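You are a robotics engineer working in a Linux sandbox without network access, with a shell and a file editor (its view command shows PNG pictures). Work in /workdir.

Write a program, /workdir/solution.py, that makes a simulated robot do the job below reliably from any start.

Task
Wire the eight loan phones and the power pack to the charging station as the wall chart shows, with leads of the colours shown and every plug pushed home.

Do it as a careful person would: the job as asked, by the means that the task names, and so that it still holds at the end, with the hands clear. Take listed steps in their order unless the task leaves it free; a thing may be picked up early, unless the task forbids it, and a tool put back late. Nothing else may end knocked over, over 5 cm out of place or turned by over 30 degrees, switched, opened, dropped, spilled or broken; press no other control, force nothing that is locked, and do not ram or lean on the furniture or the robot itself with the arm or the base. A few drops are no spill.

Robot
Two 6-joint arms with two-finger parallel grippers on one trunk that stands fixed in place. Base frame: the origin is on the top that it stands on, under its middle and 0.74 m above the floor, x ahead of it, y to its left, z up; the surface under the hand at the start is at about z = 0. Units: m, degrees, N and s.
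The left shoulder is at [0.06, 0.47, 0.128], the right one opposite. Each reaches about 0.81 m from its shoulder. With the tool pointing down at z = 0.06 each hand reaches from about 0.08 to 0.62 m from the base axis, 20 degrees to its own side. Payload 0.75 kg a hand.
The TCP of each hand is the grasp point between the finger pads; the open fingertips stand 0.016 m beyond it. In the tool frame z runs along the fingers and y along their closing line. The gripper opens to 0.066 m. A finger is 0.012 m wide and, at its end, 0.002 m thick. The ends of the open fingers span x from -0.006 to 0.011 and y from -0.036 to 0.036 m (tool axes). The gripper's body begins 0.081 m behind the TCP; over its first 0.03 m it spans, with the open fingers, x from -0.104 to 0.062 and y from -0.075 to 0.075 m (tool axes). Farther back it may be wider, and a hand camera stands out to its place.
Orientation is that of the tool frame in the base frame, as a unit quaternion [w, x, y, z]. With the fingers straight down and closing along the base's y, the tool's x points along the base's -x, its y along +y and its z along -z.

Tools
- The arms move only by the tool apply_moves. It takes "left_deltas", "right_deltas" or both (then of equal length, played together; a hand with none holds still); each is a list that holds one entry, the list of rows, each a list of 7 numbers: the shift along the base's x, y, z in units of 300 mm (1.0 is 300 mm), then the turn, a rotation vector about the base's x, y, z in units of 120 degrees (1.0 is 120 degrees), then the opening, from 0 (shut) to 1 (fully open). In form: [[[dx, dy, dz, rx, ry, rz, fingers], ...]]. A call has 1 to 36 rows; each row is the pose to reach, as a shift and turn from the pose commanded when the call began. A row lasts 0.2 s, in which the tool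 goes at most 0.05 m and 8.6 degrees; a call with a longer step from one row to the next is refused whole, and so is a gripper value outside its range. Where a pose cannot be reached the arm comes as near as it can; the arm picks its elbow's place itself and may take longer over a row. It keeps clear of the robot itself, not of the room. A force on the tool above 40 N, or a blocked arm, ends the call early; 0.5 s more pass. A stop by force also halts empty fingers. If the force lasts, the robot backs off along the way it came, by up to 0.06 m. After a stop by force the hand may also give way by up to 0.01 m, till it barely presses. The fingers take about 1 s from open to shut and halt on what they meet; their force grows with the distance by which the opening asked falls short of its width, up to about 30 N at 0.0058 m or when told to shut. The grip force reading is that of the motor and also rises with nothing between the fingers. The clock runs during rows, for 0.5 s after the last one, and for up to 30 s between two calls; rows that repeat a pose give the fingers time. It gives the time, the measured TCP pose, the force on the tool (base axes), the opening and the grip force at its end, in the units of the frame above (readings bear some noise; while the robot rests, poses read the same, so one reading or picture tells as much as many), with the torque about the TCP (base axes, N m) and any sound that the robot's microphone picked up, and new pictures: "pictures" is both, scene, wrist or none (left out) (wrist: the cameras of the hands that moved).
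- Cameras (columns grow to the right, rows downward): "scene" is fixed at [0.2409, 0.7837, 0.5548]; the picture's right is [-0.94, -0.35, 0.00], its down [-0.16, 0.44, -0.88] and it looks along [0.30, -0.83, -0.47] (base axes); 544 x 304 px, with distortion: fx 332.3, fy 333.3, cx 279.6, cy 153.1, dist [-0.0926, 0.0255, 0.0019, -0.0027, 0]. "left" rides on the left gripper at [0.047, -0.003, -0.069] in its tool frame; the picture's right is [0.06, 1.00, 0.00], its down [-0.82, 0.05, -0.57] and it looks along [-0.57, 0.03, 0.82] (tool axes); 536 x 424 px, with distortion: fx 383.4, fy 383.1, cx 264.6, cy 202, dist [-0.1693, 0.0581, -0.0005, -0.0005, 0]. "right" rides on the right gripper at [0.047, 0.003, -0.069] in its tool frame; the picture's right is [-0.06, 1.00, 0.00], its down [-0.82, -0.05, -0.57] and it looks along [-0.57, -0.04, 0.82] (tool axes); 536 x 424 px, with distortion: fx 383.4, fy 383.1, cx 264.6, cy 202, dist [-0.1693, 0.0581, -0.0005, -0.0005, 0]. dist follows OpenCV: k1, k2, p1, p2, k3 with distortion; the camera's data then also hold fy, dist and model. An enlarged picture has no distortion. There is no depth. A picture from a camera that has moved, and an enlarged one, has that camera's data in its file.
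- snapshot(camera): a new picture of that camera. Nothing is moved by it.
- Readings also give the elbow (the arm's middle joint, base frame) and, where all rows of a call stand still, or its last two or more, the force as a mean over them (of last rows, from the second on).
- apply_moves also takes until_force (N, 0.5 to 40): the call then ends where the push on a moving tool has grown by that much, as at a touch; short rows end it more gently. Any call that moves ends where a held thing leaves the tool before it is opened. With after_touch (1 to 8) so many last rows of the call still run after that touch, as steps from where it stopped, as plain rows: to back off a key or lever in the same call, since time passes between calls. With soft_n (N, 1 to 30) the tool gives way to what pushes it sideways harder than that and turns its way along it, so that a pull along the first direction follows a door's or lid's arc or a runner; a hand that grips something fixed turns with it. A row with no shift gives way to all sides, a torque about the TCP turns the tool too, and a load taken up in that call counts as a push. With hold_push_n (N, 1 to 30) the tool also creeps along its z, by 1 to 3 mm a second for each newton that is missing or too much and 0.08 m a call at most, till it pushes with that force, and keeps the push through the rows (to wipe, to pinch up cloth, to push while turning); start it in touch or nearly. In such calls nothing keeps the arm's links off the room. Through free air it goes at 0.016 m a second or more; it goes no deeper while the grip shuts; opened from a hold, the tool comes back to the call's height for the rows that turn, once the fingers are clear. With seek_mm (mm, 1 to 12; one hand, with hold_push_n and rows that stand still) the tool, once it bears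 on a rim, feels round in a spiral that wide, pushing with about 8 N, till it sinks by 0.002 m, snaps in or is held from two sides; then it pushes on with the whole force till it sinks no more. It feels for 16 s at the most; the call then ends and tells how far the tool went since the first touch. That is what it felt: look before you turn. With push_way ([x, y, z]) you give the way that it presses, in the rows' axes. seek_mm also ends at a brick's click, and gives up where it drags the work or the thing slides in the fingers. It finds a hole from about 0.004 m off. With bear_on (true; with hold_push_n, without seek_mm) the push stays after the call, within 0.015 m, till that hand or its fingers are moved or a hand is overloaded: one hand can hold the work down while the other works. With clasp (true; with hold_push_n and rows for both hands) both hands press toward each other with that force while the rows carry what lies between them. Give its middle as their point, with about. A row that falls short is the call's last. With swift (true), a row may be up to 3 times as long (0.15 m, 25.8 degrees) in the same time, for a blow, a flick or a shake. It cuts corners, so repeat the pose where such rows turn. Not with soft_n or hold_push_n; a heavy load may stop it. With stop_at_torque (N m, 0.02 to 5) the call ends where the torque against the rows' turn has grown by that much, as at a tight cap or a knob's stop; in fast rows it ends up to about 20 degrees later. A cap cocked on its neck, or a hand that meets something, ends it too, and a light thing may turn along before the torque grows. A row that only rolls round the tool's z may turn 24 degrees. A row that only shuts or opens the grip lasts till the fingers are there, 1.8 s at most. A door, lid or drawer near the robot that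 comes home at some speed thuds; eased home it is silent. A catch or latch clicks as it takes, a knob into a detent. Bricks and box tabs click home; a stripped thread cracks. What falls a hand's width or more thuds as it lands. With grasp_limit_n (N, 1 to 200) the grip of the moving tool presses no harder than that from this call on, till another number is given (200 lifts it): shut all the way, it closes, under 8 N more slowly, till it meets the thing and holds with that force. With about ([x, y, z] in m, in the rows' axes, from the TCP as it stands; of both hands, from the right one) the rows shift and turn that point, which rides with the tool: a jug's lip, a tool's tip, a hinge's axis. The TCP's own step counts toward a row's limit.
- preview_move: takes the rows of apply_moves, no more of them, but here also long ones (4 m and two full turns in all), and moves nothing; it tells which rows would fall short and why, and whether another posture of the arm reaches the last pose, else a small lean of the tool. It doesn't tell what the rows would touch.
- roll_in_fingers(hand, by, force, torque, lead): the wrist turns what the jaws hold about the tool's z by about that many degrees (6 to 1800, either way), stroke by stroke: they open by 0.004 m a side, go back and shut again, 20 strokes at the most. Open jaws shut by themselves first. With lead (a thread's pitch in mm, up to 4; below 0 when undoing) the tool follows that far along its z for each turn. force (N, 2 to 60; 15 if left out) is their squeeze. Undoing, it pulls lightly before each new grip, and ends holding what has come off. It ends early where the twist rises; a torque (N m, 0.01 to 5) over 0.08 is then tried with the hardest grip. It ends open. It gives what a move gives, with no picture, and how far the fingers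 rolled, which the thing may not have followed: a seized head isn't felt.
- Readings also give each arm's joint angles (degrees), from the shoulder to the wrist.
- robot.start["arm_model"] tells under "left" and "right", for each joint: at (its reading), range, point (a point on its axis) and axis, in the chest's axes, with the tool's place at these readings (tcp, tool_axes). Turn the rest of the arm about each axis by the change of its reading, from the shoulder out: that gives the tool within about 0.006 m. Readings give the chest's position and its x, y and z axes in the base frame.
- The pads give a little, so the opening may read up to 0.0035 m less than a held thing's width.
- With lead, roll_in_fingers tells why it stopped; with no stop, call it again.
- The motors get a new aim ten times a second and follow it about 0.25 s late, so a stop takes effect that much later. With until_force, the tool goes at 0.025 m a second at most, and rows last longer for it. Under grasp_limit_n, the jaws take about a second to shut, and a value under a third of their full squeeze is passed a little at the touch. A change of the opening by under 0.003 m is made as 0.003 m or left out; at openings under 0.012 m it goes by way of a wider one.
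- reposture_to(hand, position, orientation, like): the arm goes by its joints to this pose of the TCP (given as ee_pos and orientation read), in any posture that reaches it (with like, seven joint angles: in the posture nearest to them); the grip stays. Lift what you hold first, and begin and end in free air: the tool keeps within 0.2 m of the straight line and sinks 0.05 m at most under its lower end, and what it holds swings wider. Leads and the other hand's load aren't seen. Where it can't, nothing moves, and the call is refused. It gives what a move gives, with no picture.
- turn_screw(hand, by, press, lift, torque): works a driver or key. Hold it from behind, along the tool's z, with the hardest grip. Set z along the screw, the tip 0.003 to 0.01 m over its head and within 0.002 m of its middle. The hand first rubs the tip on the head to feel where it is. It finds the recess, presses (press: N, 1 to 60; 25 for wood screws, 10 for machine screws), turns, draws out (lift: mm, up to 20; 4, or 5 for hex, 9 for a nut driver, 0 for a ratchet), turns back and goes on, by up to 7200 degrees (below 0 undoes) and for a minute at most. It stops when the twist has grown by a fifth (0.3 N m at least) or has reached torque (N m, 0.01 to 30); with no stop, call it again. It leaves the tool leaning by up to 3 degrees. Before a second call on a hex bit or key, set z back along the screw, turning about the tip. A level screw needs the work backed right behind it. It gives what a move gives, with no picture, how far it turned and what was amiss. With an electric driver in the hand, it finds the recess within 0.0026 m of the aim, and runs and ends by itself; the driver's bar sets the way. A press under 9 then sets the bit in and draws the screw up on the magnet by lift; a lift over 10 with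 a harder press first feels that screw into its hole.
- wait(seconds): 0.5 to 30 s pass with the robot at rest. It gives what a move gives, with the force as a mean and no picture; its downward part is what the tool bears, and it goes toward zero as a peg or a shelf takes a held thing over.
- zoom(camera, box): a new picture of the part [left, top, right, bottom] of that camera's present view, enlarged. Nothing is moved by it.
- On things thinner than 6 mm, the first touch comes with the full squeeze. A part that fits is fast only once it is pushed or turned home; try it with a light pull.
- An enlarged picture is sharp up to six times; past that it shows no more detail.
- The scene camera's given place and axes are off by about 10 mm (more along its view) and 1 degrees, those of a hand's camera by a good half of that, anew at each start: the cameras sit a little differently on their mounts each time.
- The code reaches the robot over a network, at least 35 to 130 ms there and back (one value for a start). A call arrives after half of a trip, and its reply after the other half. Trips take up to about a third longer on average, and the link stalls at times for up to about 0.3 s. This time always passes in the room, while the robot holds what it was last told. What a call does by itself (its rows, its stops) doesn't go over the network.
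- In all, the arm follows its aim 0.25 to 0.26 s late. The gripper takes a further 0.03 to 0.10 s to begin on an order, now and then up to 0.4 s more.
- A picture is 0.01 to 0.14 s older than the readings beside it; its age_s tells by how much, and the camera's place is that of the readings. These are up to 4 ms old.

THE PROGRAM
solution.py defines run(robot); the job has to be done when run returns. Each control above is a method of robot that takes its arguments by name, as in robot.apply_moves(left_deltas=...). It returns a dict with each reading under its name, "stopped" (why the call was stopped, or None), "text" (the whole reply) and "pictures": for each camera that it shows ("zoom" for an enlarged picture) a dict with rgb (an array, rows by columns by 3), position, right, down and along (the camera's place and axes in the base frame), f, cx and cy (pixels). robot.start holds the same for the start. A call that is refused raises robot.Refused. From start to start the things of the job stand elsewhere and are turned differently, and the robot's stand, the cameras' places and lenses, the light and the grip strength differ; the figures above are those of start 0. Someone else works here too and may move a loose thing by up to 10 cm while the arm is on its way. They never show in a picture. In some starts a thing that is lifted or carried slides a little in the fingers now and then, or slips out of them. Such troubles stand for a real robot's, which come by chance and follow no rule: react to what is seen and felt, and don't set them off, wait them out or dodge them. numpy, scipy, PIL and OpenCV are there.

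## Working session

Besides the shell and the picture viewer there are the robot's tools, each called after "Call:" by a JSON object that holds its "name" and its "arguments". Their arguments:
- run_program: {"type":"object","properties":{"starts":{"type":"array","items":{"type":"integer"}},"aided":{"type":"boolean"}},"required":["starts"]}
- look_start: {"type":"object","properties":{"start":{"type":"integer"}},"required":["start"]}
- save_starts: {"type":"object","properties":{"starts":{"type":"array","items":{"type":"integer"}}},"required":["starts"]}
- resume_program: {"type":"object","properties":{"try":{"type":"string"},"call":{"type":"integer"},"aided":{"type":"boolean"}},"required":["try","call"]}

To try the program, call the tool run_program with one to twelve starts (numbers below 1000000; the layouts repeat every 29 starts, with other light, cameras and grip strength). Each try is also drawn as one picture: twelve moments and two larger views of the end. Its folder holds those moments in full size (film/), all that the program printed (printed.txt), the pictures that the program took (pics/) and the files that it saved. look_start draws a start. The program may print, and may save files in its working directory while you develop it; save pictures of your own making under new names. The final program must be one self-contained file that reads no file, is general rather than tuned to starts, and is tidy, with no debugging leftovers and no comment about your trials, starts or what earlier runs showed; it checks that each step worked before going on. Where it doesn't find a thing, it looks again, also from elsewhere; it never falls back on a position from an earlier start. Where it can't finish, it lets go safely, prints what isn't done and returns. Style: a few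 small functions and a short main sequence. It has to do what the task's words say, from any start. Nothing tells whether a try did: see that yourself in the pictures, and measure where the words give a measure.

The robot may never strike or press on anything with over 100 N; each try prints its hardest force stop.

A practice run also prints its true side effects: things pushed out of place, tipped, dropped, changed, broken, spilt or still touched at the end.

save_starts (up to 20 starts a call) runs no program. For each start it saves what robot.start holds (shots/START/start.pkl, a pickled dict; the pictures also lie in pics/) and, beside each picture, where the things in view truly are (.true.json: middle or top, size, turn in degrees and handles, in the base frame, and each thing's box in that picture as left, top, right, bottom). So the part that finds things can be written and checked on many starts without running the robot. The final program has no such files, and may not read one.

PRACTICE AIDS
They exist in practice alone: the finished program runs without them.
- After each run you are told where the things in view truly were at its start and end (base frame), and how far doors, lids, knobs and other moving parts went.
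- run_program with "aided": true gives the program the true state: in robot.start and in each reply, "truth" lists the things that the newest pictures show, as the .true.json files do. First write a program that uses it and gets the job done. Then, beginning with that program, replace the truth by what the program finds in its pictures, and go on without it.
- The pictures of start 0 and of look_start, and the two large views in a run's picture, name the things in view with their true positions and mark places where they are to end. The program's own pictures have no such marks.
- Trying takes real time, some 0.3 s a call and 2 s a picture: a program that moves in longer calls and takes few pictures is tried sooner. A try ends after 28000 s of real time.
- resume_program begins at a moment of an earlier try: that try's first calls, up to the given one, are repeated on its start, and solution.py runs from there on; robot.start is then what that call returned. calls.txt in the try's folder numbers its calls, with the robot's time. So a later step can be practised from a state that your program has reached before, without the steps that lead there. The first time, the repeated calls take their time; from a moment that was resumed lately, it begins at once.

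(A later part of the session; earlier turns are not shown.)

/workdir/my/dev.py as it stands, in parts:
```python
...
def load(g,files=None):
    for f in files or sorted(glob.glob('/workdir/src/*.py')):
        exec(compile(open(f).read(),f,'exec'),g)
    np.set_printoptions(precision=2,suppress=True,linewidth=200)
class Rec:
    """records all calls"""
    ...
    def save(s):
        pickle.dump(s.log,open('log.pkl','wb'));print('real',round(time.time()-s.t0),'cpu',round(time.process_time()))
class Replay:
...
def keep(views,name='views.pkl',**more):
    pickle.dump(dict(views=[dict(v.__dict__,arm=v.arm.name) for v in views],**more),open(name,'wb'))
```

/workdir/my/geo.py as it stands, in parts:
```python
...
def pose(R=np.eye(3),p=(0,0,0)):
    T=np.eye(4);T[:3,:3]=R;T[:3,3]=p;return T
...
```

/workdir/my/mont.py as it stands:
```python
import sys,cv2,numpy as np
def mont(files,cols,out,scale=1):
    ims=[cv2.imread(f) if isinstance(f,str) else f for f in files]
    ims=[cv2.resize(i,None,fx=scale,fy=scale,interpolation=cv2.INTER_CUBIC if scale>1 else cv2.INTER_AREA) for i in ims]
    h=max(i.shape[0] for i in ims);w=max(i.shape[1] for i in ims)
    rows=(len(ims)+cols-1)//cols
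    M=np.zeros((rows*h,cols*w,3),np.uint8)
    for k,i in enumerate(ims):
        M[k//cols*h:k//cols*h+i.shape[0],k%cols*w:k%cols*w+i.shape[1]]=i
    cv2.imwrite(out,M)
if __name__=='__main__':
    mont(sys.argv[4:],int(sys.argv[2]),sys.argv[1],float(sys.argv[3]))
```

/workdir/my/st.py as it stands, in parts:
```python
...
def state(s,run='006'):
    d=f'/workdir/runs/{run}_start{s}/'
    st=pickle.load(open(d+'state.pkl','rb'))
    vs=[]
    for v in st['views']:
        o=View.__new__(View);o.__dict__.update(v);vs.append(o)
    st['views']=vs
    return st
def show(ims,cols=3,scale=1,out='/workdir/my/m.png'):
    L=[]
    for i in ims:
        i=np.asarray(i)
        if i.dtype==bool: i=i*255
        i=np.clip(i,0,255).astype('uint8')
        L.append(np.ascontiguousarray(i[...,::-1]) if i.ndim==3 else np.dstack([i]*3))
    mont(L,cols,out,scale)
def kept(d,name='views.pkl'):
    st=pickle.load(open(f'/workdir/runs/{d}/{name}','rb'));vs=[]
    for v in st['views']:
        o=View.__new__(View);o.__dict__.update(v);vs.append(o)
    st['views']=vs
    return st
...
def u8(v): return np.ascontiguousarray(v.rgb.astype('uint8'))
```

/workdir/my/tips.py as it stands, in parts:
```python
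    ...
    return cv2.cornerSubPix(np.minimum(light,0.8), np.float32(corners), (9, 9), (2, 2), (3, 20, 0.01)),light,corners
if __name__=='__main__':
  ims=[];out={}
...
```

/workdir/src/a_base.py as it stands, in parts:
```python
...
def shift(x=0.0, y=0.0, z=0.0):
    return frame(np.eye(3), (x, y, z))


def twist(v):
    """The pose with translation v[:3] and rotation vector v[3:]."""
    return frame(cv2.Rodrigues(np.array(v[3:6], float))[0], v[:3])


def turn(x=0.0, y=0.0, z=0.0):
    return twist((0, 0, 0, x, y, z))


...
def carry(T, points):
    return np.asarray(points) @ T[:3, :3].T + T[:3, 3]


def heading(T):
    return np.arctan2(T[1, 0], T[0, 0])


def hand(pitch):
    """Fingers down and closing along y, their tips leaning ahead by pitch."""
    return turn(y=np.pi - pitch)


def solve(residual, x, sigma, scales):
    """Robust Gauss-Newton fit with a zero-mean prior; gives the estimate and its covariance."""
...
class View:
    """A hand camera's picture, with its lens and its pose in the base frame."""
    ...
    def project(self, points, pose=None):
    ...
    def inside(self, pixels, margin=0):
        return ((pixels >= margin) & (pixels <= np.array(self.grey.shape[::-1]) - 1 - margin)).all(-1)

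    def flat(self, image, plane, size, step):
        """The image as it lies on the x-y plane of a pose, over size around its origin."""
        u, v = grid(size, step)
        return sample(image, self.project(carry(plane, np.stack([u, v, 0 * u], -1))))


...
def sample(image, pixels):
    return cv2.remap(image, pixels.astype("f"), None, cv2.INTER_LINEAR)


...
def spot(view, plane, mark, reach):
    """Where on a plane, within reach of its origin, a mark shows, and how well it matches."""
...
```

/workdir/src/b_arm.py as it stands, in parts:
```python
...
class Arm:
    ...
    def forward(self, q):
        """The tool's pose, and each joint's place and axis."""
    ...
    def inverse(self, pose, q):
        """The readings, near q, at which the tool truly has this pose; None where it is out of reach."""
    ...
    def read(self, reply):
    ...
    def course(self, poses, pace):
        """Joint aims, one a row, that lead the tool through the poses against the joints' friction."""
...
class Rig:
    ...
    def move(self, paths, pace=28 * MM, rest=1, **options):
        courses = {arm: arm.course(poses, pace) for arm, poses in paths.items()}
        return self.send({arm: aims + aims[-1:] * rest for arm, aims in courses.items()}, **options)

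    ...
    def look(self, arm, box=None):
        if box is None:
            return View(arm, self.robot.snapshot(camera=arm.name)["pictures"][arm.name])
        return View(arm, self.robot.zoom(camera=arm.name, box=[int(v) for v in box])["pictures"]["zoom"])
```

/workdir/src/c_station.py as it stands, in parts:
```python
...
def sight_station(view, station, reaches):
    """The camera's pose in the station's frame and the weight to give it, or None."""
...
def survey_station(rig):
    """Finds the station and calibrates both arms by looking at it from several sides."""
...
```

Call:
{"name": "resume_program", "arguments": {"try": "007_start0", "call": 47, "aided": true}}

```text
start 0: the program ran to its end; ended at 55 s after 15 calls; force stops 3, the hardest at 40 N; side effects: cs red lead a is still touched; picture: runs/010_start0/film.png
truly, at the start (base frame, m): white lead middle [0.19, 0.214, 0.002]; wide plug middle [0.28, 0.245, 0.004], turned -83.0 degrees; narrow plug middle [0.284, 0.206, 0.004], turned -83.0 degrees; red lead middle [0.275, 0.217, 0.006]; wide plug middle [0.367, 0.234, 0.004], turned -91.0 degrees; narrow plug middle [0.366, 0.194, 0.004], turned -91.0 degrees; white lead middle [0.256, 0.091, 0.002]; wide plug middle [0.333, 0.146, 0.004], turned -67.0 degrees; narrow plug middle [0.349, 0.11, 0.004], turned -67.0 degrees; red lead middle [0.26, 0.034, 0.002]; wide plug middle [0.35, 0.066, 0.004], turned -83.0 degrees; narrow plug middle [0.354, 0.026, 0.004], turned -83.0 degrees; red lead middle [0.247, -0.038, 0.002]; wide plug middle [0.339, -0.01, 0.004], turned -86.0 degrees; narrow plug middle [0.341, -0.05, 0.004], turned -86.0 degrees; white lead middle [0.291, -0.106, 0.002]
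truly, at the end (base frame, m): white lead middle [0.19, 0.214, 0.002]; wide plug middle [0.28, 0.245, 0.004], turned -83.0 degrees; narrow plug middle [0.284, 0.206, 0.004], turned -83.0 degrees; red lead middle [0.327, 0.143, 0.018]; wide plug middle [0.43, 0.128, 0.026], turned -92.0 degrees; narrow plug middle [0.386, 0.187, 0.004], turned -50.0 degrees; white lead middle [0.261, 0.089, 0.002]; wide plug middle [0.346, 0.132, 0.004], turned -71.0 degrees; narrow plug middle [0.349, 0.11, 0.004], turned -67.0 degrees; red lead middle [0.26, 0.034, 0.002]; wide plug middle [0.35, 0.066, 0.004], turned -83.0 degrees; narrow plug middle [0.354, 0.026, 0.004], turned -83.0 degrees; red lead middle [0.247, -0.038, 0.002]; wide plug middle [0.339, -0.01, 0.004], turned -86.0 degrees; narrow plug middle [0.341, -0.05, 0.004], turned -86.0 degrees; white lead middle [0.291, -0.106, 0.002]
a [-7.53  0.24 -2.57] [ 0.2 -0.  -0. ] F [-10.1  11.5  -0.4] 
b [-2.88  0.72 -2.97] [ 0.3  0.4 -0.2] F [-10.3  11.8  -0.9] 
[{'name': 'white lead', 'centre': [0.19, 0.214, 0.002], 'corners': [[0.267, 0.203, 0.004], [0.26, 0.
c [ 0.12  1.09 -3.77] [0.5 0.8 0.2] F [-15.1  15.2   1.1] 
(6, 3) [ 0.37 -0.69 -3.06] [0.2 1.  0.3] F [-26.4  19.8   2.3] 
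   [8] apply_moves ['stopped in row 3 (left hand): the force on the tool passed its limit at 40 N (the readings are from after the stop); the commanded pose is now the measured one']
(9, 6) [ 0.38 -0.97 -3.57] [0.3 1.1 0.3] F [-1.   2.4 -2. ] 
   [10] apply_moves ['stopped in row 3 (left hand): the force on the tool passed its limit at 40 N (the readings are from after the stop); the commanded pose is now the measured one']
(12, 9) [ 0.49 -0.88 -4.22] [ 0.7  1.1 -0.3] F [ 1.5  0.4 -1.4] 
   [12] apply_moves ['stopped in row 3 (left hand): the force on the tool passed its limit at 40 N (the readings are from after the stop); the commanded pose is now the measured one']
(12, 14) [ 2.07 -1.06 -4.92] [ 0.8  1.1 -0.2] F [ 1.5 -2.6 -1.3] 
(12, 19) [ 7.47  0.02 -2.73] [ 0.9  0.1 -0.7] F [-35.4   9.6  -4.1] 
real 38 cpu 1
```

```bash
cd /workdir; python3 - <<'EOF'
import sys;sys.path.insert(0,'/workdir/my')
from st import *
V=kept('010_start0')['views']
show([u8(V[i]) for i in (0,1,2,3,5,6)],3,0.8)
for n,k,r in pickle.load(open('runs/010_start0/log.pkl','rb')):
    if n=='zoom': print([t for t in r.get('truth',[]) if t['name']=='wide plug' and t['centre'][2]>0.01])
EOF
```

```text
[{'name': 'wide plug', 'centre': [0.427, 0.129, 0.026], 'size': [0.016, 0.008, 0.042], 'yaw': -92.0, 'tilt': 90, 'foot_top_z': [0.021, 0.03]}]
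[{'name': 'wide plug', 'centre': [0.43, 0.129, 0.025], 'size': [0.016, 0.008, 0.042], 'yaw': -91.0, 'tilt': 90, 'foot_top_z': [0.02, 0.029]}]
[{'name': 'wide plug', 'centre': [0.43, 0.127, 0.025], 'size': [0.016, 0.008, 0.042], 'yaw': -91.0, 'tilt': 90, 'foot_top_z': [0.021, 0.03]}]
[{'name': 'wide plug', 'centre': [0.43, 0.127, 0.025], 'size': [0.016, 0.008, 0.042], 'yaw': -91.0, 'tilt': 91, 'foot_top_z': [0.02, 0.029]}]
[{'name': 'wide plug', 'centre': [0.43, 0.127, 0.024], 'size': [0.016, 0.008, 0.042], 'yaw': -92.0, 'tilt': 92, 'foot_top_z': [0.019, 0.029]}]
[{'name': 'wide plug', 'centre': [0.43, 0.127, 0.024], 'size': [0.016, 0.008, 0.042], 'yaw': -91.0, 'tilt': 93, 'foot_top_z': [0.018, 0.029]}]
[{'name': 'wide plug', 'centre': [0.43, 0.128, 0.026], 'size': [0.016, 0.008, 0.042], 'yaw': -92.0, 'tilt': 86, 'foot_top_z': [0.021, 0.032]}]
```

View /workdir/my/m.png

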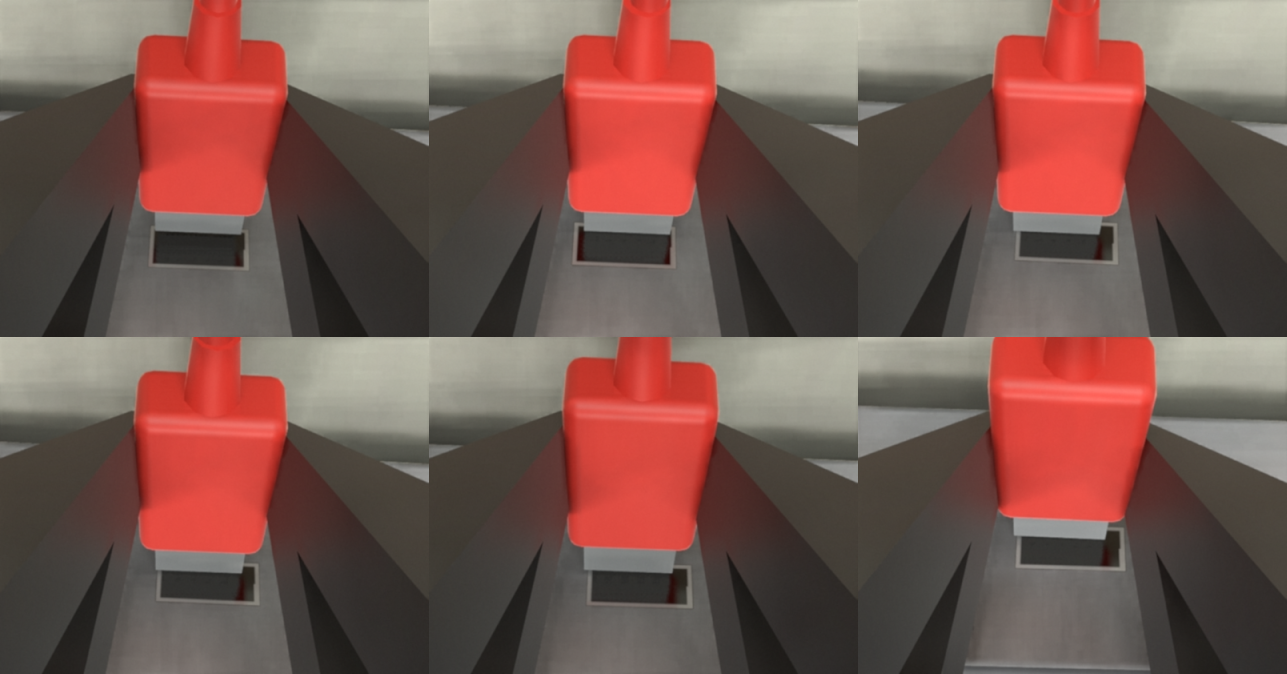

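```bash
cd /workdir; cat > my/hz.py <<'EOF'
import sys,json;sys.path.insert(0,'/workdir/my')
from st import *
def ray(v,px):
    K=np.array([[v.focal[0],0,v.centre[0]],[0,v.focal[1],v.centre[1]],[0,0,1]])
    p=cv2.undistortPoints(np.array([[px]],float),K,np.array(v.lens))[0,0];d=v.pose[:3,:3]@np.r_[p,1];return d/norm(d)
for s in (0,1,3,4,5,6,7,8,16,20,22,26):
    st=state(s);th=json.load(open(f'/workdir/shots/{s}/pics/000_left.true.json'))['things'];out=[]
    for i in (4,5,10,11,13,14):
        c=np.array(th[i]['centre']);A=np.zeros((3,3));b=np.zeros(3);n=0
        for v in st['views'][2:]:
            red=ndimage.binary_opening(v.rgb[...,0]-v.rgb[...,1]>55,np.ones((8,8)))
            lab,k=ndimage.label(red);p=v.project(c)
            if not v.inside(p,30):continue
            for j in range(1,k+1):
                m=np.array(ndimage.center_of_mass(lab==j))[::-1]
                if norm(m-p)<16 and v.grey[ndimage.binary_dilation(lab==j,iterations=5)].min()>50:
                    d=ray(v,m);P=np.eye(3)-np.outer(d,d);A+=P;b+=P@v.pose[:3,3];n+=1
        if n>1 and np.linalg.eigvalsh(A)[0]>0.03: out.append((np.linalg.solve(A,b)-c)/MM)
    print(s,*[o.round(1) for o in out])
EOF
python3 my/hz.py
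```

```text
0 [-9.5  1.9  0.4] [-7.6  1.9 -0.8] [-7.1  2.5 -1.9] [-8.5  1.7  0.2] [-6.   2.1 -1.3]
1 [0.4 1.8 1.9] [-0.6  2.1  2.3]
3 [-10.    2.6  -0.1]
4 [-1.6 -2.3 -0.5] [-2.7 -0.4 -3.5]
5 [-0.8  2.3  0.2] [-4.1  2.1  0.9] [-2.7  2.7  0.5]
6 [-5.1 -1.  -0. ] [-3.2 -0.2 -1. ] [-2.5  1.4  3.3]
7 [-4.7 -1.7 -2.4] [-3.6 -2.2 -2.6]
8 [-9.7 -3.2 -3.2] [-11.3  -2.3   2.6]
16 [-5.5 -5.4  0.1] [-6.9 -5.5 -6.3] [-8.1 -5.  -6.2] [-7.4 -6.1 -7.1]
20 [-2.7 -1.  -0.9] [-2.3 -0.6 -2.3] [-2.5 -0.4 -2.6] [-1.6 -0.5 -3. ]
22 [-4.5 -2.1 -0.9]
26 [-7.  -0.4 -0.8] [-6.9  0.  -1.5]
```

```bash
cd /workdir; cat > solution.py <<'EOF'
import sys;sys.path.insert(0,'/workdir/my')
from dev import *;load(globals())

def overhead(arm,point,yaw,distance):
    for lean in range(0,60,5):
        tool=shift(*point)@turn(z=yaw)@hand((lean-35)*DEG)
        tool=tool@shift(*-carry(arm.camera,(0,0,distance)))
        q=arm.inverse(tool,arm.zero)
        if q is not None and q[2]>35*DEG: return tool

def run(robot):
    robot=Rec(robot);views=[]
    try:
        rig=Rig(robot);truth=robot.start['truth']
        station=survey_station(rig);views+=[s[0] for s in rig.sights]
        rng=np.random.default_rng(1)
        for i in range(44):
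            P={}
            for a in rig.arms:
                while 1:
                    y=a.side*rng.uniform(.14,.34) if (i%4!=(0 if a.side>0 else 2)) else a.side*rng.uniform(0.02,.14)
                    if i%4==(2 if a.side>0 else 0): y=a.side*rng.uniform(.25,.36)
                    pitch=rng.uniform(-10,40)
                    T=station@shift(rng.uniform(-.2,-.04),y,rng.uniform(.045,.07) if i%3 else rng.uniform(.07,.18))@turn(z=rng.uniform(-30,30)*DEG)@hand(pitch*DEG)
                    try: a.course([T],0.03);P[a]=[T];break
                    except Trouble: pass
            rig.move(P)
            views+=[rig.look(a) for a in rig.arms]
        Z=[];a=rig.left
        rig.move({rig.right:[station@shift(-.1,-.3,.15)@hand(0)],a:[station@shift(-.1,.2,.15)@hand(0)]})
        for k in (4,5,7,8):
            c=truth[k]['centre'];rig.move({a:[overhead(a,c,(truth[k]['yaw']+90)*DEG,0.16)]})
            v=rig.look(a);p=v.project(c);Z.append(rig.look(a,(p[0]-95,p[1]-75,p[0]+95,p[1]+75)))
        keep(Z,'zoom.pkl')
        for v in views: v.rgb=v.rgb.astype('uint8');del v.grey
        keep(views,station=station,truth=truth,err=[a.error for a in rig.arms])
    except Exception: traceback.print_exc(file=sys.stdout)
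    robot.save()
EOF
```

```text
(no output)
```

Call:
{"name": "run_program", "arguments": {"starts": [5,8,16,21], "aided": true}}

```text
start 5: the program ran to its end; ended at 157 s after 166 calls; force stops 0; side effects: none; picture: runs/011_start5/film.png
truly, at the start (base frame, m): white lead middle [0.24, 0.293, 0.002]; wide plug middle [0.326, 0.251, 0.004], turned -129.0 degrees; narrow plug middle [0.3, 0.22, 0.004], turned -129.0 degrees; red lead middle [0.244, 0.167, 0.002]; wide plug middle [0.339, 0.177, 0.004], turned -97.0 degrees; narrow plug middle [0.334, 0.137, 0.004], turned -97.0 degrees; white lead middle [0.283, 0.076, 0.002]; wide plug middle [0.376, 0.096, 0.004], turned -90.0 degrees; narrow plug middle [0.376, 0.056, 0.004], turned -90.0 degrees; red lead middle [0.28, -0.017, 0.002]; wide plug middle [0.371, 0.017, 0.004], turned -78.0 degrees; narrow plug middle [0.373, -0.022, 0.004], turned -81.0 degrees; red lead middle [0.283, -0.08, 0.003]; wide plug middle [0.374, -0.059, 0.004], turned -87.0 degrees; narrow plug middle [0.377, -0.096, 0.004], turned -90.0 degrees; white lead middle [0.259, -0.132, 0.002]
truly, at the end (base frame, m): white lead middle [0.24, 0.293, 0.002]; wide plug middle [0.326, 0.251, 0.004], turned -129.0 degrees; red lead middle [0.244, 0.167, 0.002]; wide plug middle [0.339, 0.177, 0.004], turned -97.0 degrees; narrow plug middle [0.334, 0.137, 0.004], turned -97.0 degrees; white lead middle [0.283, 0.076, 0.002]; wide plug middle [0.376, 0.096, 0.004], turned -90.0 degrees; narrow plug middle [0.376, 0.056, 0.004], turned -90.0 degrees; red lead middle [0.28, -0.017, 0.002]; wide plug middle [0.371, 0.017, 0.004], turned -78.0 degrees; narrow plug middle [0.373, -0.022, 0.004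], turned -81.0 degrees; red lead middle [0.283, -0.08, 0.003]; wide plug middle [0.374, -0.059, 0.004], turned -87.0 degrees; narrow plug middle [0.377, -0.096, 0.004], turned -90.0 degrees; white lead middle [0.259, -0.132, 0.002]; wide plug middle [0.355, -0.13, 0.004], turned -102.0 degrees
real 278 cpu 11

start 8: the program ran to its end; ended at 147 s after 166 calls; force stops 0; side effects: none; picture: runs/011_start8/film.png
truly, at the start (base frame, m): white lead middle [0.188, 0.223, 0.002]; wide plug middle [0.251, 0.294, 0.004], turned -54.0 degrees; narrow plug middle [0.274, 0.262, 0.004], turned -54.0 degrees; red lead middle [0.258, 0.186, 0.004]; wide plug middle [0.344, 0.226, 0.004], turned -76.0 degrees; narrow plug middle [0.354, 0.187, 0.004], turned -80.0 degrees; white lead middle [0.261, 0.149, 0.002]; wide plug middle [0.36, 0.144, 0.004], turned -102.0 degrees; narrow plug middle [0.338, 0.106, 0.004], turned -100.0 degrees; red lead middle [0.248, 0.045, 0.002]; wide plug middle [0.34, 0.069, 0.004], turned -87.0 degrees; narrow plug middle [0.342, 0.029, 0.004], turned -87.0 degrees; red lead middle [0.239, -0.021, 0.002]; wide plug middle [0.331, -0.002, 0.004], turned -89.0 degrees; narrow plug middle [0.332, -0.037, 0.004], turned -92.0 degrees; white lead middle [0.206, -0.021, 0.005]
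truly, at the end (base frame, m): white lead middle [0.188, 0.223, 0.002]; wide plug middle [0.251, 0.294, 0.004], turned -54.0 degrees; narrow plug middle [0.274, 0.262, 0.004], turned -54.0 degrees; red lead middle [0.258, 0.186, 0.004]; wide plug middle [0.344, 0.226, 0.004], turned -76.0 degrees; narrow plug middle [0.354, 0.187, 0.004], turned -80.0 degrees; white lead middle [0.261, 0.149, 0.002]; wide plug middle [0.36, 0.144, 0.004], turned -102.0 degrees; narrow plug middle [0.338, 0.106, 0.004], turned -100.0 degrees; red lead middle [0.248, 0.045, 0.002]; wide plug middle [0.34, 0.069, 0.004], turned -87.0 degrees; narrow plug middle [0.342, 0.029, 0.004], turned -87.0 degrees; red lead middle [0.239, -0.021, 0.002]; wide plug middle [0.331, -0.002, 0.004], turned -89.0 degrees; narrow plug middle [0.332, -0.037, 0.004], turned -92.0 degrees; white lead middle [0.206, -0.021, 0.005]
real 277 cpu 11

start 16: the program ran to its end; ended at 147 s after 166 calls; force stops 0; side effects: none; picture: runs/011_start16/film.png
truly, at the start (base frame, m): white lead middle [0.23, 0.232, 0.002]; wide plug middle [0.32, 0.261, 0.004], turned -84.0 degrees; narrow plug middle [0.323, 0.221, 0.004], turned -84.0 degrees; red lead middle [0.234, 0.16, 0.002]; wide plug middle [0.326, 0.185, 0.004], turned -87.0 degrees; narrow plug middle [0.328, 0.145, 0.004], turned -87.0 degrees; white lead middle [0.289, 0.114, 0.002]; wide plug middle [0.386, 0.114, 0.004], turned -111.0 degrees; narrow plug middle [0.371, 0.077, 0.004], turned -111.0 degrees; red lead middle [0.277, -0.044, 0.003]; wide plug middle [0.351, 0.013, 0.004], turned -63.0 degrees; narrow plug middle [0.365, -0.009, 0.004], turned -60.0 degrees; red lead middle [0.278, -0.085, 0.003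]; wide plug middle [0.369, -0.062, 0.005], turned -89.0 degrees; narrow plug middle [0.373, -0.099, 0.004], turned -87.0 degrees; white lead middle [0.29, -0.145, 0.002]
truly, at the end (base frame, m): white lead middle [0.23, 0.232, 0.002]; wide plug middle [0.32, 0.261, 0.004], turned -84.0 degrees; narrow plug middle [0.323, 0.221, 0.004], turned -84.0 degrees; red lead middle [0.234, 0.16, 0.002]; wide plug middle [0.326, 0.185, 0.004], turned -87.0 degrees; narrow plug middle [0.328, 0.145, 0.004], turned -87.0 degrees; white lead middle [0.289, 0.114, 0.002]; wide plug middle [0.386, 0.114, 0.004], turned -111.0 degrees; narrow plug middle [0.371, 0.077, 0.004], turned -111.0 degrees; red lead middle [0.277, -0.044, 0.003]; wide plug middle [0.351, 0.013, 0.004], turned -63.0 degrees; narrow plug middle [0.365, -0.009, 0.004], turned -60.0 degrees; red lead middle [0.278, -0.085, 0.003]; wide plug middle [0.369, -0.062, 0.005], turned -89.0 degrees; white lead middle [0.29, -0.145, 0.002]; narrow plug middle [0.379, -0.176, 0.004], turned -97.0 degrees
real 261 cpu 11

start 21: the program ran to its end; ended at 151 s after 166 calls; force stops 0; side effects: none; picture: runs/011_start21/film.png
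truly, at the start (base frame, m): white lead middle [0.25, 0.247, 0.002]; wide plug middle [0.338, 0.282, 0.004], turned -81.0 degrees; narrow plug middle [0.344, 0.242, 0.004], turned -81.0 degrees; red lead middle [0.275, 0.145, 0.002]; wide plug middle [0.368, 0.168, 0.004], turned -88.0 degrees; narrow plug middle [0.369, 0.128, 0.004], turned -88.0 degrees; white lead middle [0.283, 0.075, 0.002]; wide plug middle [0.376, 0.096, 0.004], turned -90.0 degrees; narrow plug middle [0.376, 0.056, 0.004], turned -90.0 degrees; red lead middle [0.236, 0.004, 0.002]; wide plug middle [0.329, 0.025, 0.004], turned -90.0 degrees; narrow plug middle [0.328, -0.015, 0.004], turned -90.0 degrees; red lead middle [0.256, -0.077, 0.002]; wide plug middle [0.348, -0.052, 0.004], turned -87.0 degrees; narrow plug middle [0.35, -0.092, 0.004], turned -87.0 degrees; white lead middle [0.262, -0.149, 0.002]
truly, at the end (base frame, m): red lead middle [0.275, 0.145, 0.002]; wide plug middle [0.368, 0.168, 0.004], turned -88.0 degrees; narrow plug middle [0.369, 0.128, 0.004], turned -88.0 degrees; white lead middle [0.283, 0.075, 0.002]; wide plug middle [0.376, 0.096, 0.004], turned -90.0 degrees; narrow plug middle [0.376, 0.056, 0.004], turned -90.0 degrees; red lead middle [0.236, 0.004, 0.002]; wide plug middle [0.329, 0.025, 0.004], turned -90.0 degrees; narrow plug middle [0.328, -0.015, 0.004], turned -90.0 degrees; red lead middle [0.256, -0.077, 0.002]; wide plug middle [0.348, -0.052, 0.004], turned -87.0 degrees; white lead middle [0.262, -0.149, 0.002]; wide plug middle [0.354, -0.124, 0.004], turned -87.0 degrees; narrow plug middle [0.355, -0.163, 0.004], turned -87.0 degrees; white lead middle [0.3, -0.224, 0.002]; wide plug middle [0.391, -0.198, 0.004], turned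 -87.0 degrees
real 270 cpu 11
```

```bash
cd /workdir; python3 - <<'EOF'
import sys;sys.path.insert(0,'/workdir/my')
from st import *
V=kept('011_start21','zoom.pkl')['views'];th=kept('011_start21')['truth'];ims=[]
for v,k in zip(V,(4,5,7,8)):
    P=shift(*th[k]['centre'][:2],0.006)@turn(z=(th[k]['yaw']+180)*DEG)@LYING
    im=np.ascontiguousarray(v.flat(v.rgb,P,(0.07,0.03),0.1*MM).astype('uint8'))
    for x in range(0,701,10): im[:(12 if x%50==0 else 5),x]=0
    for y in range(0,301,10): im[y,:(12 if y%50==0 else 5)]=0
    ims.append(im);print((inv(P)@v.pose)[:3,3]*1000)
show(ims,2)
EOF
```

```text
[   1.55    8.32 -157.04]
[   1.24    6.46 -155.35]
[   1.46    7.71 -154.27]
[ -25.43    7.11 -143.94]
```

View /workdir/my/m.png

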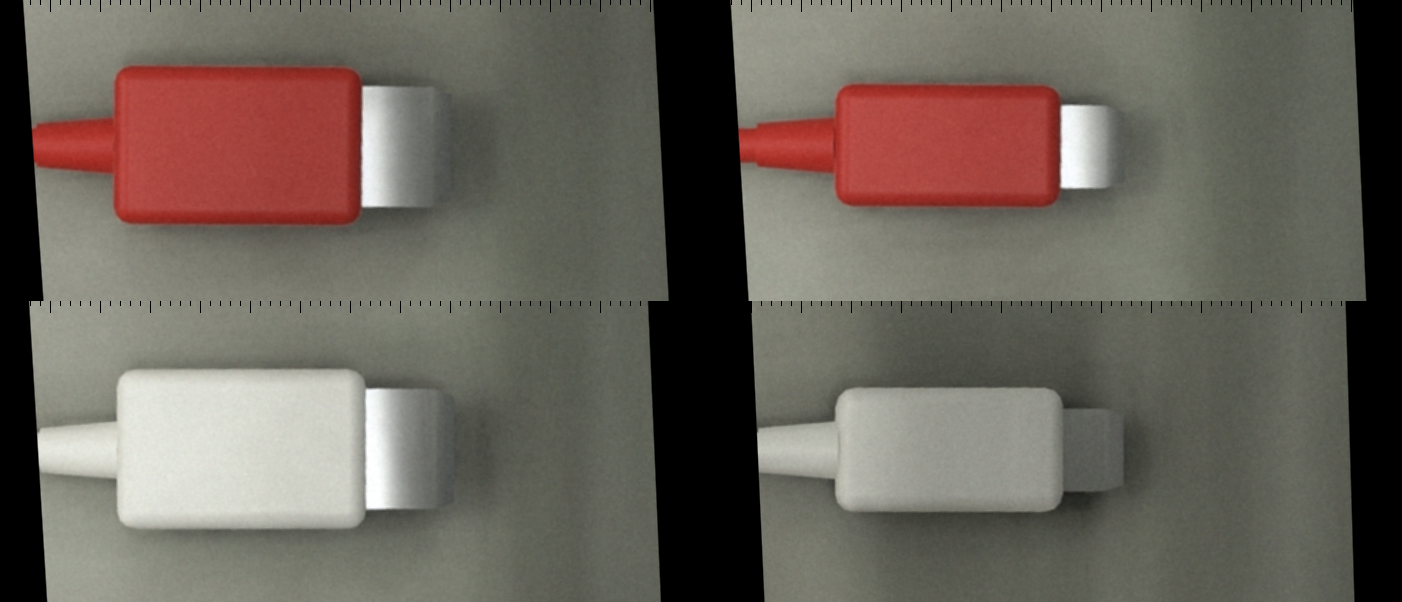

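```bash
cd /workdir; cat > my/pl.py <<'EOF'
import sys;sys.path.insert(0,'/workdir/my')
from st import *
def rounded(length,width,height,r=1.3):
    signs=np.array(list(itertools.product((-1,1),repeat=3)))
    ways=np.array([w for w in itertools.product((0,1,2),repeat=3) if max(w)==2]);ways=ways/norm(ways,axis=1)[:,None]
    return ((signs[:,None]*(np.array([length,width,height])/2-r+r*ways)).reshape(-1,3)-(length/2,0,0))*MM
BODY={'wide plug':rounded(24.6,15.8,8.5),'narrow plug':rounded(22.4,12.1,7)}
def outline(view,pose,solid,n=60):
    points=carry(pose,solid);pixels=view.project(points)
    hull=cv2.convexHull(pixels.astype('f'),returnPoints=False).ravel();hull=np.r_[hull,hull[0]]
    sides=np.diff(pixels[hull],axis=0);run=np.r_[0,norm(sides,axis=1).cumsum()]
    at=(np.arange(n)+.5)*run[-1]/n;side=sides[np.searchsorted(run,at)-1]
    return np.array([np.interp(at,run,c) for c in solid[hull].T]).T,side[:,::-1]*(1,-1)/norm(side,axis=1)[:,None]
def edges(view,image,pixels,normals,reach):
    steps=np.arange(-reach-1,reach+1.01,.25)
    spots=pixels[:,None]+steps[:,None]*normals[:,None]
    fall=-ndimage.gaussian_filter1d(sample(image,spots),3,axis=1,order=1)[:,4:-4]*4
    return steps[4:-4][fall.argmax(1)],fall.max(1)*view.inside(spots).all(1)
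def fit(view,pose,solid,sigma,reaches):
    image=view.rgb[...,0]-view.rgb[...,1];x=np.zeros(6)
    for reach in reaches:
        P,N=outline(view,pose@twist(x),solid);px=view.project(carry(pose@twist(x),P))
        d,s=edges(view,image,px,N,reach);ok=s>8
        f=lambda x:((((view.project(carry(pose@twist(x),P))-px)*N).sum(1)-d)*ok)/.7
        x,_=solve(f,x,sigma,[reach,reach/2,reach/3])
    return pose@twist(x),(ok&(abs(f(x))<2)).mean()
if __name__=='__main__':
  OBS={}
  for s in (5,8,16,21):
    st=kept(f'011_start{s}');station=st['station'];th=st['truth'];obs=[]
    rig=Rig(Replay(f'/workdir/runs/011_start{s}/log.pkl'));A={a.name:a for a in rig.arms};rig.robot=None
    for a,e in zip(rig.arms,st['err']): a.error=e
    for i,v in enumerate(st['views']):
        v.rgb=v.rgb.astype('f');v.grey=v.rgb.mean(2);a=A[v.arm];v.pose=p0=a.forward(v.q+a.error[:6])[0]@a.camera;o=[]
        for k in (4,5,10,11,13,14):
            T=shift(*th[k]['centre'][:2],.00425 if k%3==1 else .0035)@turn(z=(th[k]['yaw']+90)*DEG)@shift(.007)
            c=(-.012,0,0)
            if not v.inside(v.project(carry(T,c)),10) or carry(inv(v.pose),T[:3,3])[2]<.05:continue
            T2,q=fit(v,T,BODY[th[k]['name']],[.01,.01,.003,1e-4,1e-4,.02],[24,16,8,4,3])
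            if q>.8:o.append((100+k,v.project(carry(T2,c))))
        if sight_station(v,station,(10,4,2)):
            for m,(plane,mark) in enumerate(MARKS):
                p,sc=spot(v,station@plane,mark,2*MM)
                if sc>.7:o.append((m,v.project(p)))
        obs.append((v.arm,v.q,o));del v.rgb,v.grey
    print(s,sum(len(o[2]) for o in obs),sum(m>=100 for o in obs for m,_ in o[2]))
    OBS[s]=dict(obs=obs,station=station,truth=th,err=st['err'],cam={v.arm:v.__dict__ for v in st['views']})
  pickle.dump(OBS,open('/workdir/my/obs2.pkl','wb'))
EOF
time python3 my/pl.py
```

```text
5 525 72
8 614 68
16 575 72
21 567 56
real	0m38.096s
user	0m37.590s
sys	0m0.490s
```

```bash
cd /workdir; cat > my/ba3.py <<'EOF'
import sys;sys.path.insert(0,'/workdir/my')
from st import *
OBS=pickle.load(open('/workdir/my/obs2.pkl','rb'))
M=np.array([p[:3,3] for p,_ in MARKS])
def fk(a,Q,dl=None):
    T=np.tile(np.eye(4),(len(Q),1,1))
    for j in range(6):
        S=np.tile(np.eye(4),(len(Q),1,1));R=Rotation.from_rotvec(np.outer(Q[:,j]-a.zero[j],a.axes[j])).as_matrix()
        S[:,:3,:3]=R;S[:,:3,3]=a.points[j]-R@a.points[j]
        T=T@S if dl is None else T@twist(dl[j])@S
    return T@a.tip
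D={}
for s,o in OBS.items():
    log=pickle.load(open(f'/workdir/runs/011_start{s}/log.pkl','rb'));D[s]=[]
    for name in ('left','right'):
        a=Arm(name,log[0][2]);tq=[]
        for n,k,r in log:
            if n=='apply_moves':
                a.read(r);T,P,A=a.forward(a.q)
                tq.append((a.q,np.r_[np.cross(A[:3],P[4]-P[:3])@a.force,A[3:]@r[name+'_moment']],np.array([np.cross(A,p-P)[:,2]*(np.arange(6)<n) for p,n in((P[2],2),(P[4],3),(T[:3,3],6))]).T@[.74,3.17,1.91]))
        ob=[x for x in o['obs'] if x[0]==name];Q=np.array([x[1] for x in ob])
        near=[min(tq,key=lambda t:norm(t[0]-q)) for q in Q]
        v=View.__new__(View);v.__dict__.update(o['cam'][name])
        G=np.array([t[2] for t in near])
        D[s].append(dict(a=a,Q=Q,tau=np.array([t[1] for t in near]),G=G,v=v,i=np.array([i for i,x in enumerate(ob) for _ in x[2]]),m=np.array([m if m<100 else len(M)+(4,5,10,11,13,14).index(m-100) for x in ob for m,_ in x[2]]),px=np.array([p for x in ob for _,p in x[2]])))
    del log
SIG=dict(off=[2.5*DEG]*6,cam=[.005]*3+[.01]*3,flex=[.01,.01,.01,.1,.1,.1],tau=[.003]*6,gain=[.02]*6,quad=[.02]*6,base=[.01]*3+[.01]*3,links=([.003]*3+[.005]*3)*5,f=[.02,.02,5,5],lash=[.005]*6)
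def run(s,use,verbose=0,fixed={}):
    o=OBS[s];th=o['truth']
    P0=np.array([carry(shift(*th[k]['centre'][:2],.00425 if k%3==1 else .0035)@turn(z=(th[k]['yaw']+90)*DEG),(-.0005 if k%3==1 else .0007,0,0)) for k in (4,5,10,11,13,14)])
    sig=[1,1,1,1]+[.02]*18+[.02 if 'scale' in use else 1e-6]*3;x0=list(o['station'][:3,3])+[heading(o['station'])]+[-.005,0,0]*6+[0]*3;ix={}
    for k in (0,1):
        for n in ['off','cam']+[u for u in use if u in SIG]:
            ix[k,n]=slice(len(sig),len(sig)+len(SIG[n]));sig+=SIG[n];x0+=list(o['err'][k][:6] if n=='off' else o['err'][k][6:] if n=='cam' else [0]*len(SIG[n]))
    def res(x):
        P=np.r_[carry(shift(*x[:3])@turn(z=x[3]),M*(1+x[22:25])),P0+x[4:22].reshape(-1,3)];r=[]
        for k,d in enumerate(D[s]):
            g=lambda n:(x[ix[k,n]] if (k,n) in ix else np.zeros(len(SIG[n])))+fixed.get(n,0)
            dq=d['Q']-d['Q'].mean(0)
            Q=d['Q']+g('off')+g('flex')*(d['G']-d['G'].mean(0))+g('tau')*d['tau']+g('gain')*dq+g('quad')*dq**2+g('lash')*np.tanh(d['tau']/STIFFNESS/PLAY*2)
            T=np.linalg.inv(fk(d['a'],Q,np.r_[g('base'),g('links')].reshape(6,6))@d['a'].mount@twist(g('cam')))[d['i']]
            L=np.einsum('nij,nj->ni',T[:,:3,:3],P[d['m']])+T[:,:3,3];v=d['v']
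            r.append(((v.project(L,np.eye(4))-v.centre)*(1+g('f')[:2])+v.centre+g('f')[2:]-d['px']).ravel())
        return np.concatenate(r)/.5
    x,S=solve(res,x0,sig,[30,10,4,3,3,3]);r=res(x)*.5
    pe=x[4:22].reshape(-1,3)/MM
    print(s,use,'med %.3f'%np.median(abs(r)),'plug err',pe.mean(0),pe.std(0),'st z %.1f'%(x[2]/MM),x[22:25]*100 if 'scale' in use else '')
    if verbose:
        for (k,n),sl in ix.items():
            if n not in('cam',): print('    ',k,n,x[sl]*1000,'+-',np.diag(S)[sl]**.5*1000)
    return x
if __name__=='__main__':
  for use in ([],['flex'],['tau'],['lash'],['gain'],['base'],['links'],['f'],['scale'],['flex','tau','gain','quad','base','links','f','scale']):
    for s in (16,21): run(s,use)
EOF
time python3 my/ba3.py
```

```text
16 [] med 0.334 plug err [-2.85 -3.96  0.69] [1.55 0.48 0.2 ] st z 5.1 
21 [] med 0.316 plug err [-8.14  1.01 -1.33] [0.67 0.12 0.16] st z 2.5 
16 ['flex'] med 0.315 plug err [-2.41 -4.2  -0.15] [1.6  0.48 0.27] st z 4.3 
21 ['flex'] med 0.301 plug err [-8.64  0.59  0.65] [0.64 0.09 0.17] st z 4.7 
16 ['tau'] med 0.332 plug err [-2.92 -3.87  0.67] [1.58 0.49 0.22] st z 5.1 
21 ['tau'] med 0.286 plug err [-8.04  0.61 -1.5 ] [0.68 0.13 0.09] st z 2.3 
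16 ['lash'] med 0.331 plug err [-2.97 -3.98  0.75] [1.58 0.5  0.21] st z 5.2 
21 ['lash'] med 0.279 plug err [-8.06  0.54 -1.45] [0.63 0.14 0.11] st z 2.4 
16 ['gain'] med 0.315 plug err [-2.39 -4.97 -0.01] [1.65 0.53 0.21] st z 4.3 
21 ['gain'] med 0.318 plug err [-8.66  0.35 -0.74] [0.62 0.1  0.13] st z 3.1 
16 ['base'] med 0.182 plug err [-2.84 -0.7  -2.28] [0.91 0.42 0.22] st z 0.7 
21 ['base'] med 0.221 plug err [-5.89  5.24 -6.05] [0.95 0.13 0.21] st z -3.2 
16 ['links'] med 0.270 plug err [-2.35 -2.73 -1.23] [1.41 0.5  0.2 ] st z 3.1 
21 ['links'] med 0.256 plug err [-8.71  2.05 -3.54] [0.74 0.09 0.23] st z 0.3 
16 ['f'] med 0.317 plug err [-3.07 -4.23  1.23] [1.63 0.46 0.23] st z 5.6 
21 ['f'] med 0.309 plug err [-8.24  0.92 -1.05] [0.62 0.13 0.21] st z 2.7 
16 ['scale'] med 0.286 plug err [-2.95 -3.97  1.16] [1.59 0.46 0.27] st z 5.1 [-0.67 -0.07  1.73]
21 ['scale'] med 0.285 plug err [-8.26  0.9  -0.92] [0.6  0.22 0.17] st z 2.6 [-0.35 -0.13  1.09]
16 ['flex', 'tau', 'gain', 'quad', 'base', 'links', 'f', 'scale'] med 0.147 plug err [-2.84 -2.56 -0.53] [1.3  0.51 0.24] st z 2.4 [0.25 0.06 0.34]
21 ['flex', 'tau', 'gain', 'quad', 'base', 'links', 'f', 'scale'] med 0.117 plug err [-5.45  1.32 -2.94] [0.68 0.23 0.2 ] st z -0.0 [ 0.02 -0.26 -0.08]
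real	0m18.334s
user	0m28.384s
sys	0m0.279s
```

```bash
cd /workdir; python3 - <<'EOF'
import sys;sys.path.insert(0,'/workdir/my')
from ba3 import *
np.set_printoptions(precision=1)
for s in (5,8,16,21): run(s,['base','flex','lash','scale'],1)
for use in (['base'],['base','flex'],['base','tau'],['base','lash'],['base','gain'],['base','quad'],['base','links'],['base','f']):
    for s in (5,8,16,21): run(s,use)
EOF
```

```text
5 ['base', 'flex', 'lash', 'scale'] med 0.184 plug err [ 0.6  1.4 -1.9] [0.5 0.2 0.1] st z 1.3 [ 0.2 -0.1 -0.1]
     0 off [  8.8   1.7   2.1 -39.  -10.7 -61.8] +- [14.2  2.   0.7  0.3  0.6  9.7]
     0 base [-1.2 -1.9  1.3 -0.6  9.8 -0.1] +- [7.9 5.7 5.3 1.4 1.6 9.5]
     0 flex [ 0.  -0.8  1.6  5.  -3.1  0.2] +- [ 10.    0.3   0.8   2.1   2.3 100. ]
     0 lash [-0.1 -0.2 -0.1 -0.2 -0.2 -0.1] +- [0.1 0.1 0.1 0.1 0.1 0.2]
     1 off [  6.5  10.3  -4.5 -16.2  -5.1 -27.7] +- [14.1  3.1  1.1  0.3  1.   9.7]
     1 base [-0.2  1.4  3.5 -2.   6.   0.2] +- [8.1 5.7 5.4 1.8 2.5 9.5]
     1 flex [ 0.   0.9 -2.8 -8.9 -1.4 -0.1] +- [ 10.    0.5   0.8   3.9   3.5 100. ]
     1 lash [-0.2  0.2 -0.2 -0.1 -0.1  0.5] +- [0.1 0.1 0.1 0.2 0.1 0.2]
8 ['base', 'flex', 'lash', 'scale'] med 0.160 plug err [-2.5 -0.8 -2.7] [0.7 0.1 0.1] st z 0.5 [0.2 0.  0. ]
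     0 off [-12.5  -7.9   1.3  50.8  19.7  62.3] +- [14.4  1.8  0.7  0.3  0.5  9.7]
     0 base [ 2.6  2.   1.8 -2.7 18.7 -0.4] +- [7.8 5.6 5.3 1.2 1.4 9.5]
     0 flex [ 0.  -1.   2.3  3.7  1.7 -2.5] +- [ 10.    0.3   0.6   1.9   1.7 100. ]
     0 lash [-0.1  0.3  0.  -0.2  0.1  0.2] +- [0.1 0.1 0.1 0.1 0.1 0.1]
     1 off [  3.5   3.1   0.8 -25.8  31.   -1.1] +- [14.1  2.7  1.1  0.3  0.8  9.7]
     1 base [ 1.7  0.6  0.  -2.5  9.8  1. ] +- [8.3 5.6 5.3 1.7 1.9 9.6]
     1 flex [ 0.   1.2 -1.6 -1.   3.9  0.4] +- [ 10.    0.4   0.7   3.3   2.8 100. ]
     1 lash [-0.  -0.4 -0.3 -0.2 -0.3  0.2] +- [0.1 0.1 0.1 0.1 0.1 0.2]
16 ['base', 'flex', 'lash', 'scale'] med 0.173 plug err [-2.6 -1.6 -0.4] [1.2 0.4 0.2] st z 2.6 [0.1 0.  0.2]
     0 off [  5.8  -0.5  -8.6   9.3  -2.2 -56. ] +- [14.2  1.9  0.7  0.3  0.5  9.7]
     0 base [-1.4  1.   4.1 -1.7 16.9  0.4] +- [8.  5.6 5.3 1.3 1.5 9.5]
     0 flex [ 0.  -0.1  1.2 -1.5 -3.5  0.5] +- [ 10.    0.3   0.7   2.1   2.1 100. ]
     0 lash [-0.2 -0.1  0.  -0.1 -0.   0.2] +- [0.1 0.1 0.1 0.1 0.1 0.2]
     1 off [  2.4  -7.3   6.  -41.8  36.9  39.3] +- [14.1  2.5  1.   0.3  0.8  9.7]
     1 base [ 1.2  2.8 -0.9 -7.2 15.3  0.9] +- [8.1 5.6 5.3 1.4 2.  9.5]
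     1 flex [ 0.   0.3  1.  20.1 13.6  0.2] +- [ 10.    0.4   0.7   3.2   3.  100. ]
     1 lash [ 0.2  0.1 -0.3  0.2 -0.  -1.2] +- [0.1 0.1 0.1 0.1 0.1 0.2]
21 ['base', 'flex', 'lash', 'scale'] med 0.166 plug err [-5.6  3.9 -4.2] [0.8 0.2 0.3] st z -1.3 [0.1 0.  0.1]
     0 off [-0.9  1.3 -2.8 -9.6 49.4 59.2] +- [14.3  2.1  0.8  0.3  0.6  9.7]
     0 base [ 1.1  3.1 -2.6  0.1 11.  -0.3] +- [8.  5.6 5.3 1.4 1.6 9.5]
     0 flex [ 0.  -0.8  3.1  4.5  5.3 -0.2] +- [ 10.    0.3   0.8   2.2   2.2 100. ]
     0 lash [-0.   0.4  0.  -0.2  0.1  0.5] +- [0.1 0.1 0.1 0.1 0.1 0.2]
     1 off [ -9.8  -3.8   4.9  50.   36.1 -47. ] +- [14.2  2.6  0.9  0.3  0.8  9.7]
     1 base [ 4.8  0.   0.9  0.5 15.   1.7] +- [8.2 5.6 5.4 1.5 2.1 9.6]
     1 flex [ 0.  -1.   2.7  7.5 10.7  2.9] +- [ 10.    0.4   0.6   3.4   2.8 100. ]
     1 lash [ 0.   0.1 -0.3  0.1 -0.2 -0.1] +- [0.1 0.1 0.1 0.2 0.1 0.2]
5 ['base'] med 0.209 plug err [ 0.1  1.3 -0.9] [0.5 0.2 0.1] st z 2.3 
8 ['base'] med 0.183 plug err [-2.5  0.  -3.9] [0.6 0.1 0.1] st z -0.7 
16 ['base'] med 0.182 plug err [-2.8 -0.7 -2.3] [0.9 0.4 0.2] st z 0.7 
21 ['base'] med 0.221 plug err [-5.9  5.2 -6.1] [1.  0.1 0.2] st z -3.2 
5 ['base', 'flex'] med 0.194 plug err [ 0.6  1.6 -1.6] [0.5 0.2 0.1] st z 1.6 
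8 ['base', 'flex'] med 0.169 plug err [-2.7 -0.2 -3.2] [0.7 0.1 0.1] st z 0.1 
16 ['base', 'flex'] med 0.177 plug err [-3.2 -0.4 -1.2] [1.  0.4 0.2] st z 1.7 
21 ['base', 'flex'] med 0.206 plug err [-5.8  3.7 -4. ] [0.8 0.1 0.3] st z -1.1 
5 ['base', 'tau'] med 0.197 plug err [ 0.9  0.8 -0.9] [0.5 0.2 0.1] st z 2.2 
8 ['base', 'tau'] med 0.168 plug err [-2.5 -0.5 -3.6] [0.7 0.1 0.1] st z -0.4 
16 ['base', 'tau'] med 0.172 plug err [-2.4 -1.  -2.3] [1.  0.4 0.2] st z 0.7 
21 ['base', 'tau'] med 0.202 plug err [-5.5  4.8 -6.4] [0.9 0.2 0.2] st z -3.5 
5 ['base', 'lash'] med 0.193 plug err [ 0.9  0.9 -1.1] [0.5 0.2 0.1] st z 2.1 
8 ['base', 'lash'] med 0.172 plug err [-2.2 -0.5 -3.9] [0.7 0.1 0.1] st z -0.7 
16 ['base', 'lash'] med 0.180 plug err [-2.3 -1.4 -2.2] [1.  0.4 0.2] st z 0.8 
21 ['base', 'lash'] med 0.198 plug err [-5.5  5.4 -6.7] [1.  0.2 0.2] st z -3.8 
5 ['base', 'gain'] med 0.193 plug err [ 0.1  0.6 -1.2] [0.6 0.2 0.1] st z 2.0 
8 ['base', 'gain'] med 0.170 plug err [-3.  -0.4 -2.7] [0.7 0.1 0.1] st z 0.5 
16 ['base', 'gain'] med 0.179 plug err [-4.2 -0.5 -1.7] [1.1 0.5 0.2] st z 1.3 
21 ['base', 'gain'] med 0.209 plug err [-6.   3.3 -4.4] [0.7 0.1 0.2] st z -1.6 
5 ['base', 'quad'] med 0.196 plug err [ 0.2  0.9 -1. ] [0.5 0.2 0.2] st z 2.2 
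8 ['base', 'quad'] med 0.168 plug err [-2.7  0.2 -3.9] [0.6 0.1 0.1] st z -0.7 
16 ['base', 'quad'] med 0.178 plug err [-3.5 -0.5 -2. ] [0.9 0.4 0.2] st z 0.9 
21 ['base', 'quad'] med 0.196 plug err [-5.7  3.  -4.3] [0.8 0.1 0.2] st z -1.4 
5 ['base', 'links'] med 0.183 plug err [ 0.3  1.7 -1.5] [0.5 0.2 0.1] st z 1.7 
8 ['base', 'links'] med 0.164 plug err [-3.2 -1.2 -1.8] [0.7 0.1 0.1] st z 1.4 
16 ['base', 'links'] med 0.173 plug err [-3.5 -1.  -1. ] [1.1 0.5 0.3] st z 1.9 
21 ['base', 'links'] med 0.183 plug err [-6.2  2.5 -3.3] [0.7 0.1 0.2] st z -0.4 
5 ['base', 'f'] med 0.207 plug err [ 0.3  1.2 -0.9] [0.5 0.2 0.1] st z 2.4 
8 ['base', 'f'] med 0.172 plug err [-2.4 -0.  -4. ] [0.6 0.1 0.1] st z -0.7 
16 ['base', 'f'] med 0.186 plug err [-2.2 -1.1 -2.4] [1.  0.4 0.2] st z 0.6 
21 ['base', 'f'] med 0.224 plug err [-5.3  4.9 -6.3] [0.9 0.1 0.2] st z -3.4 
```

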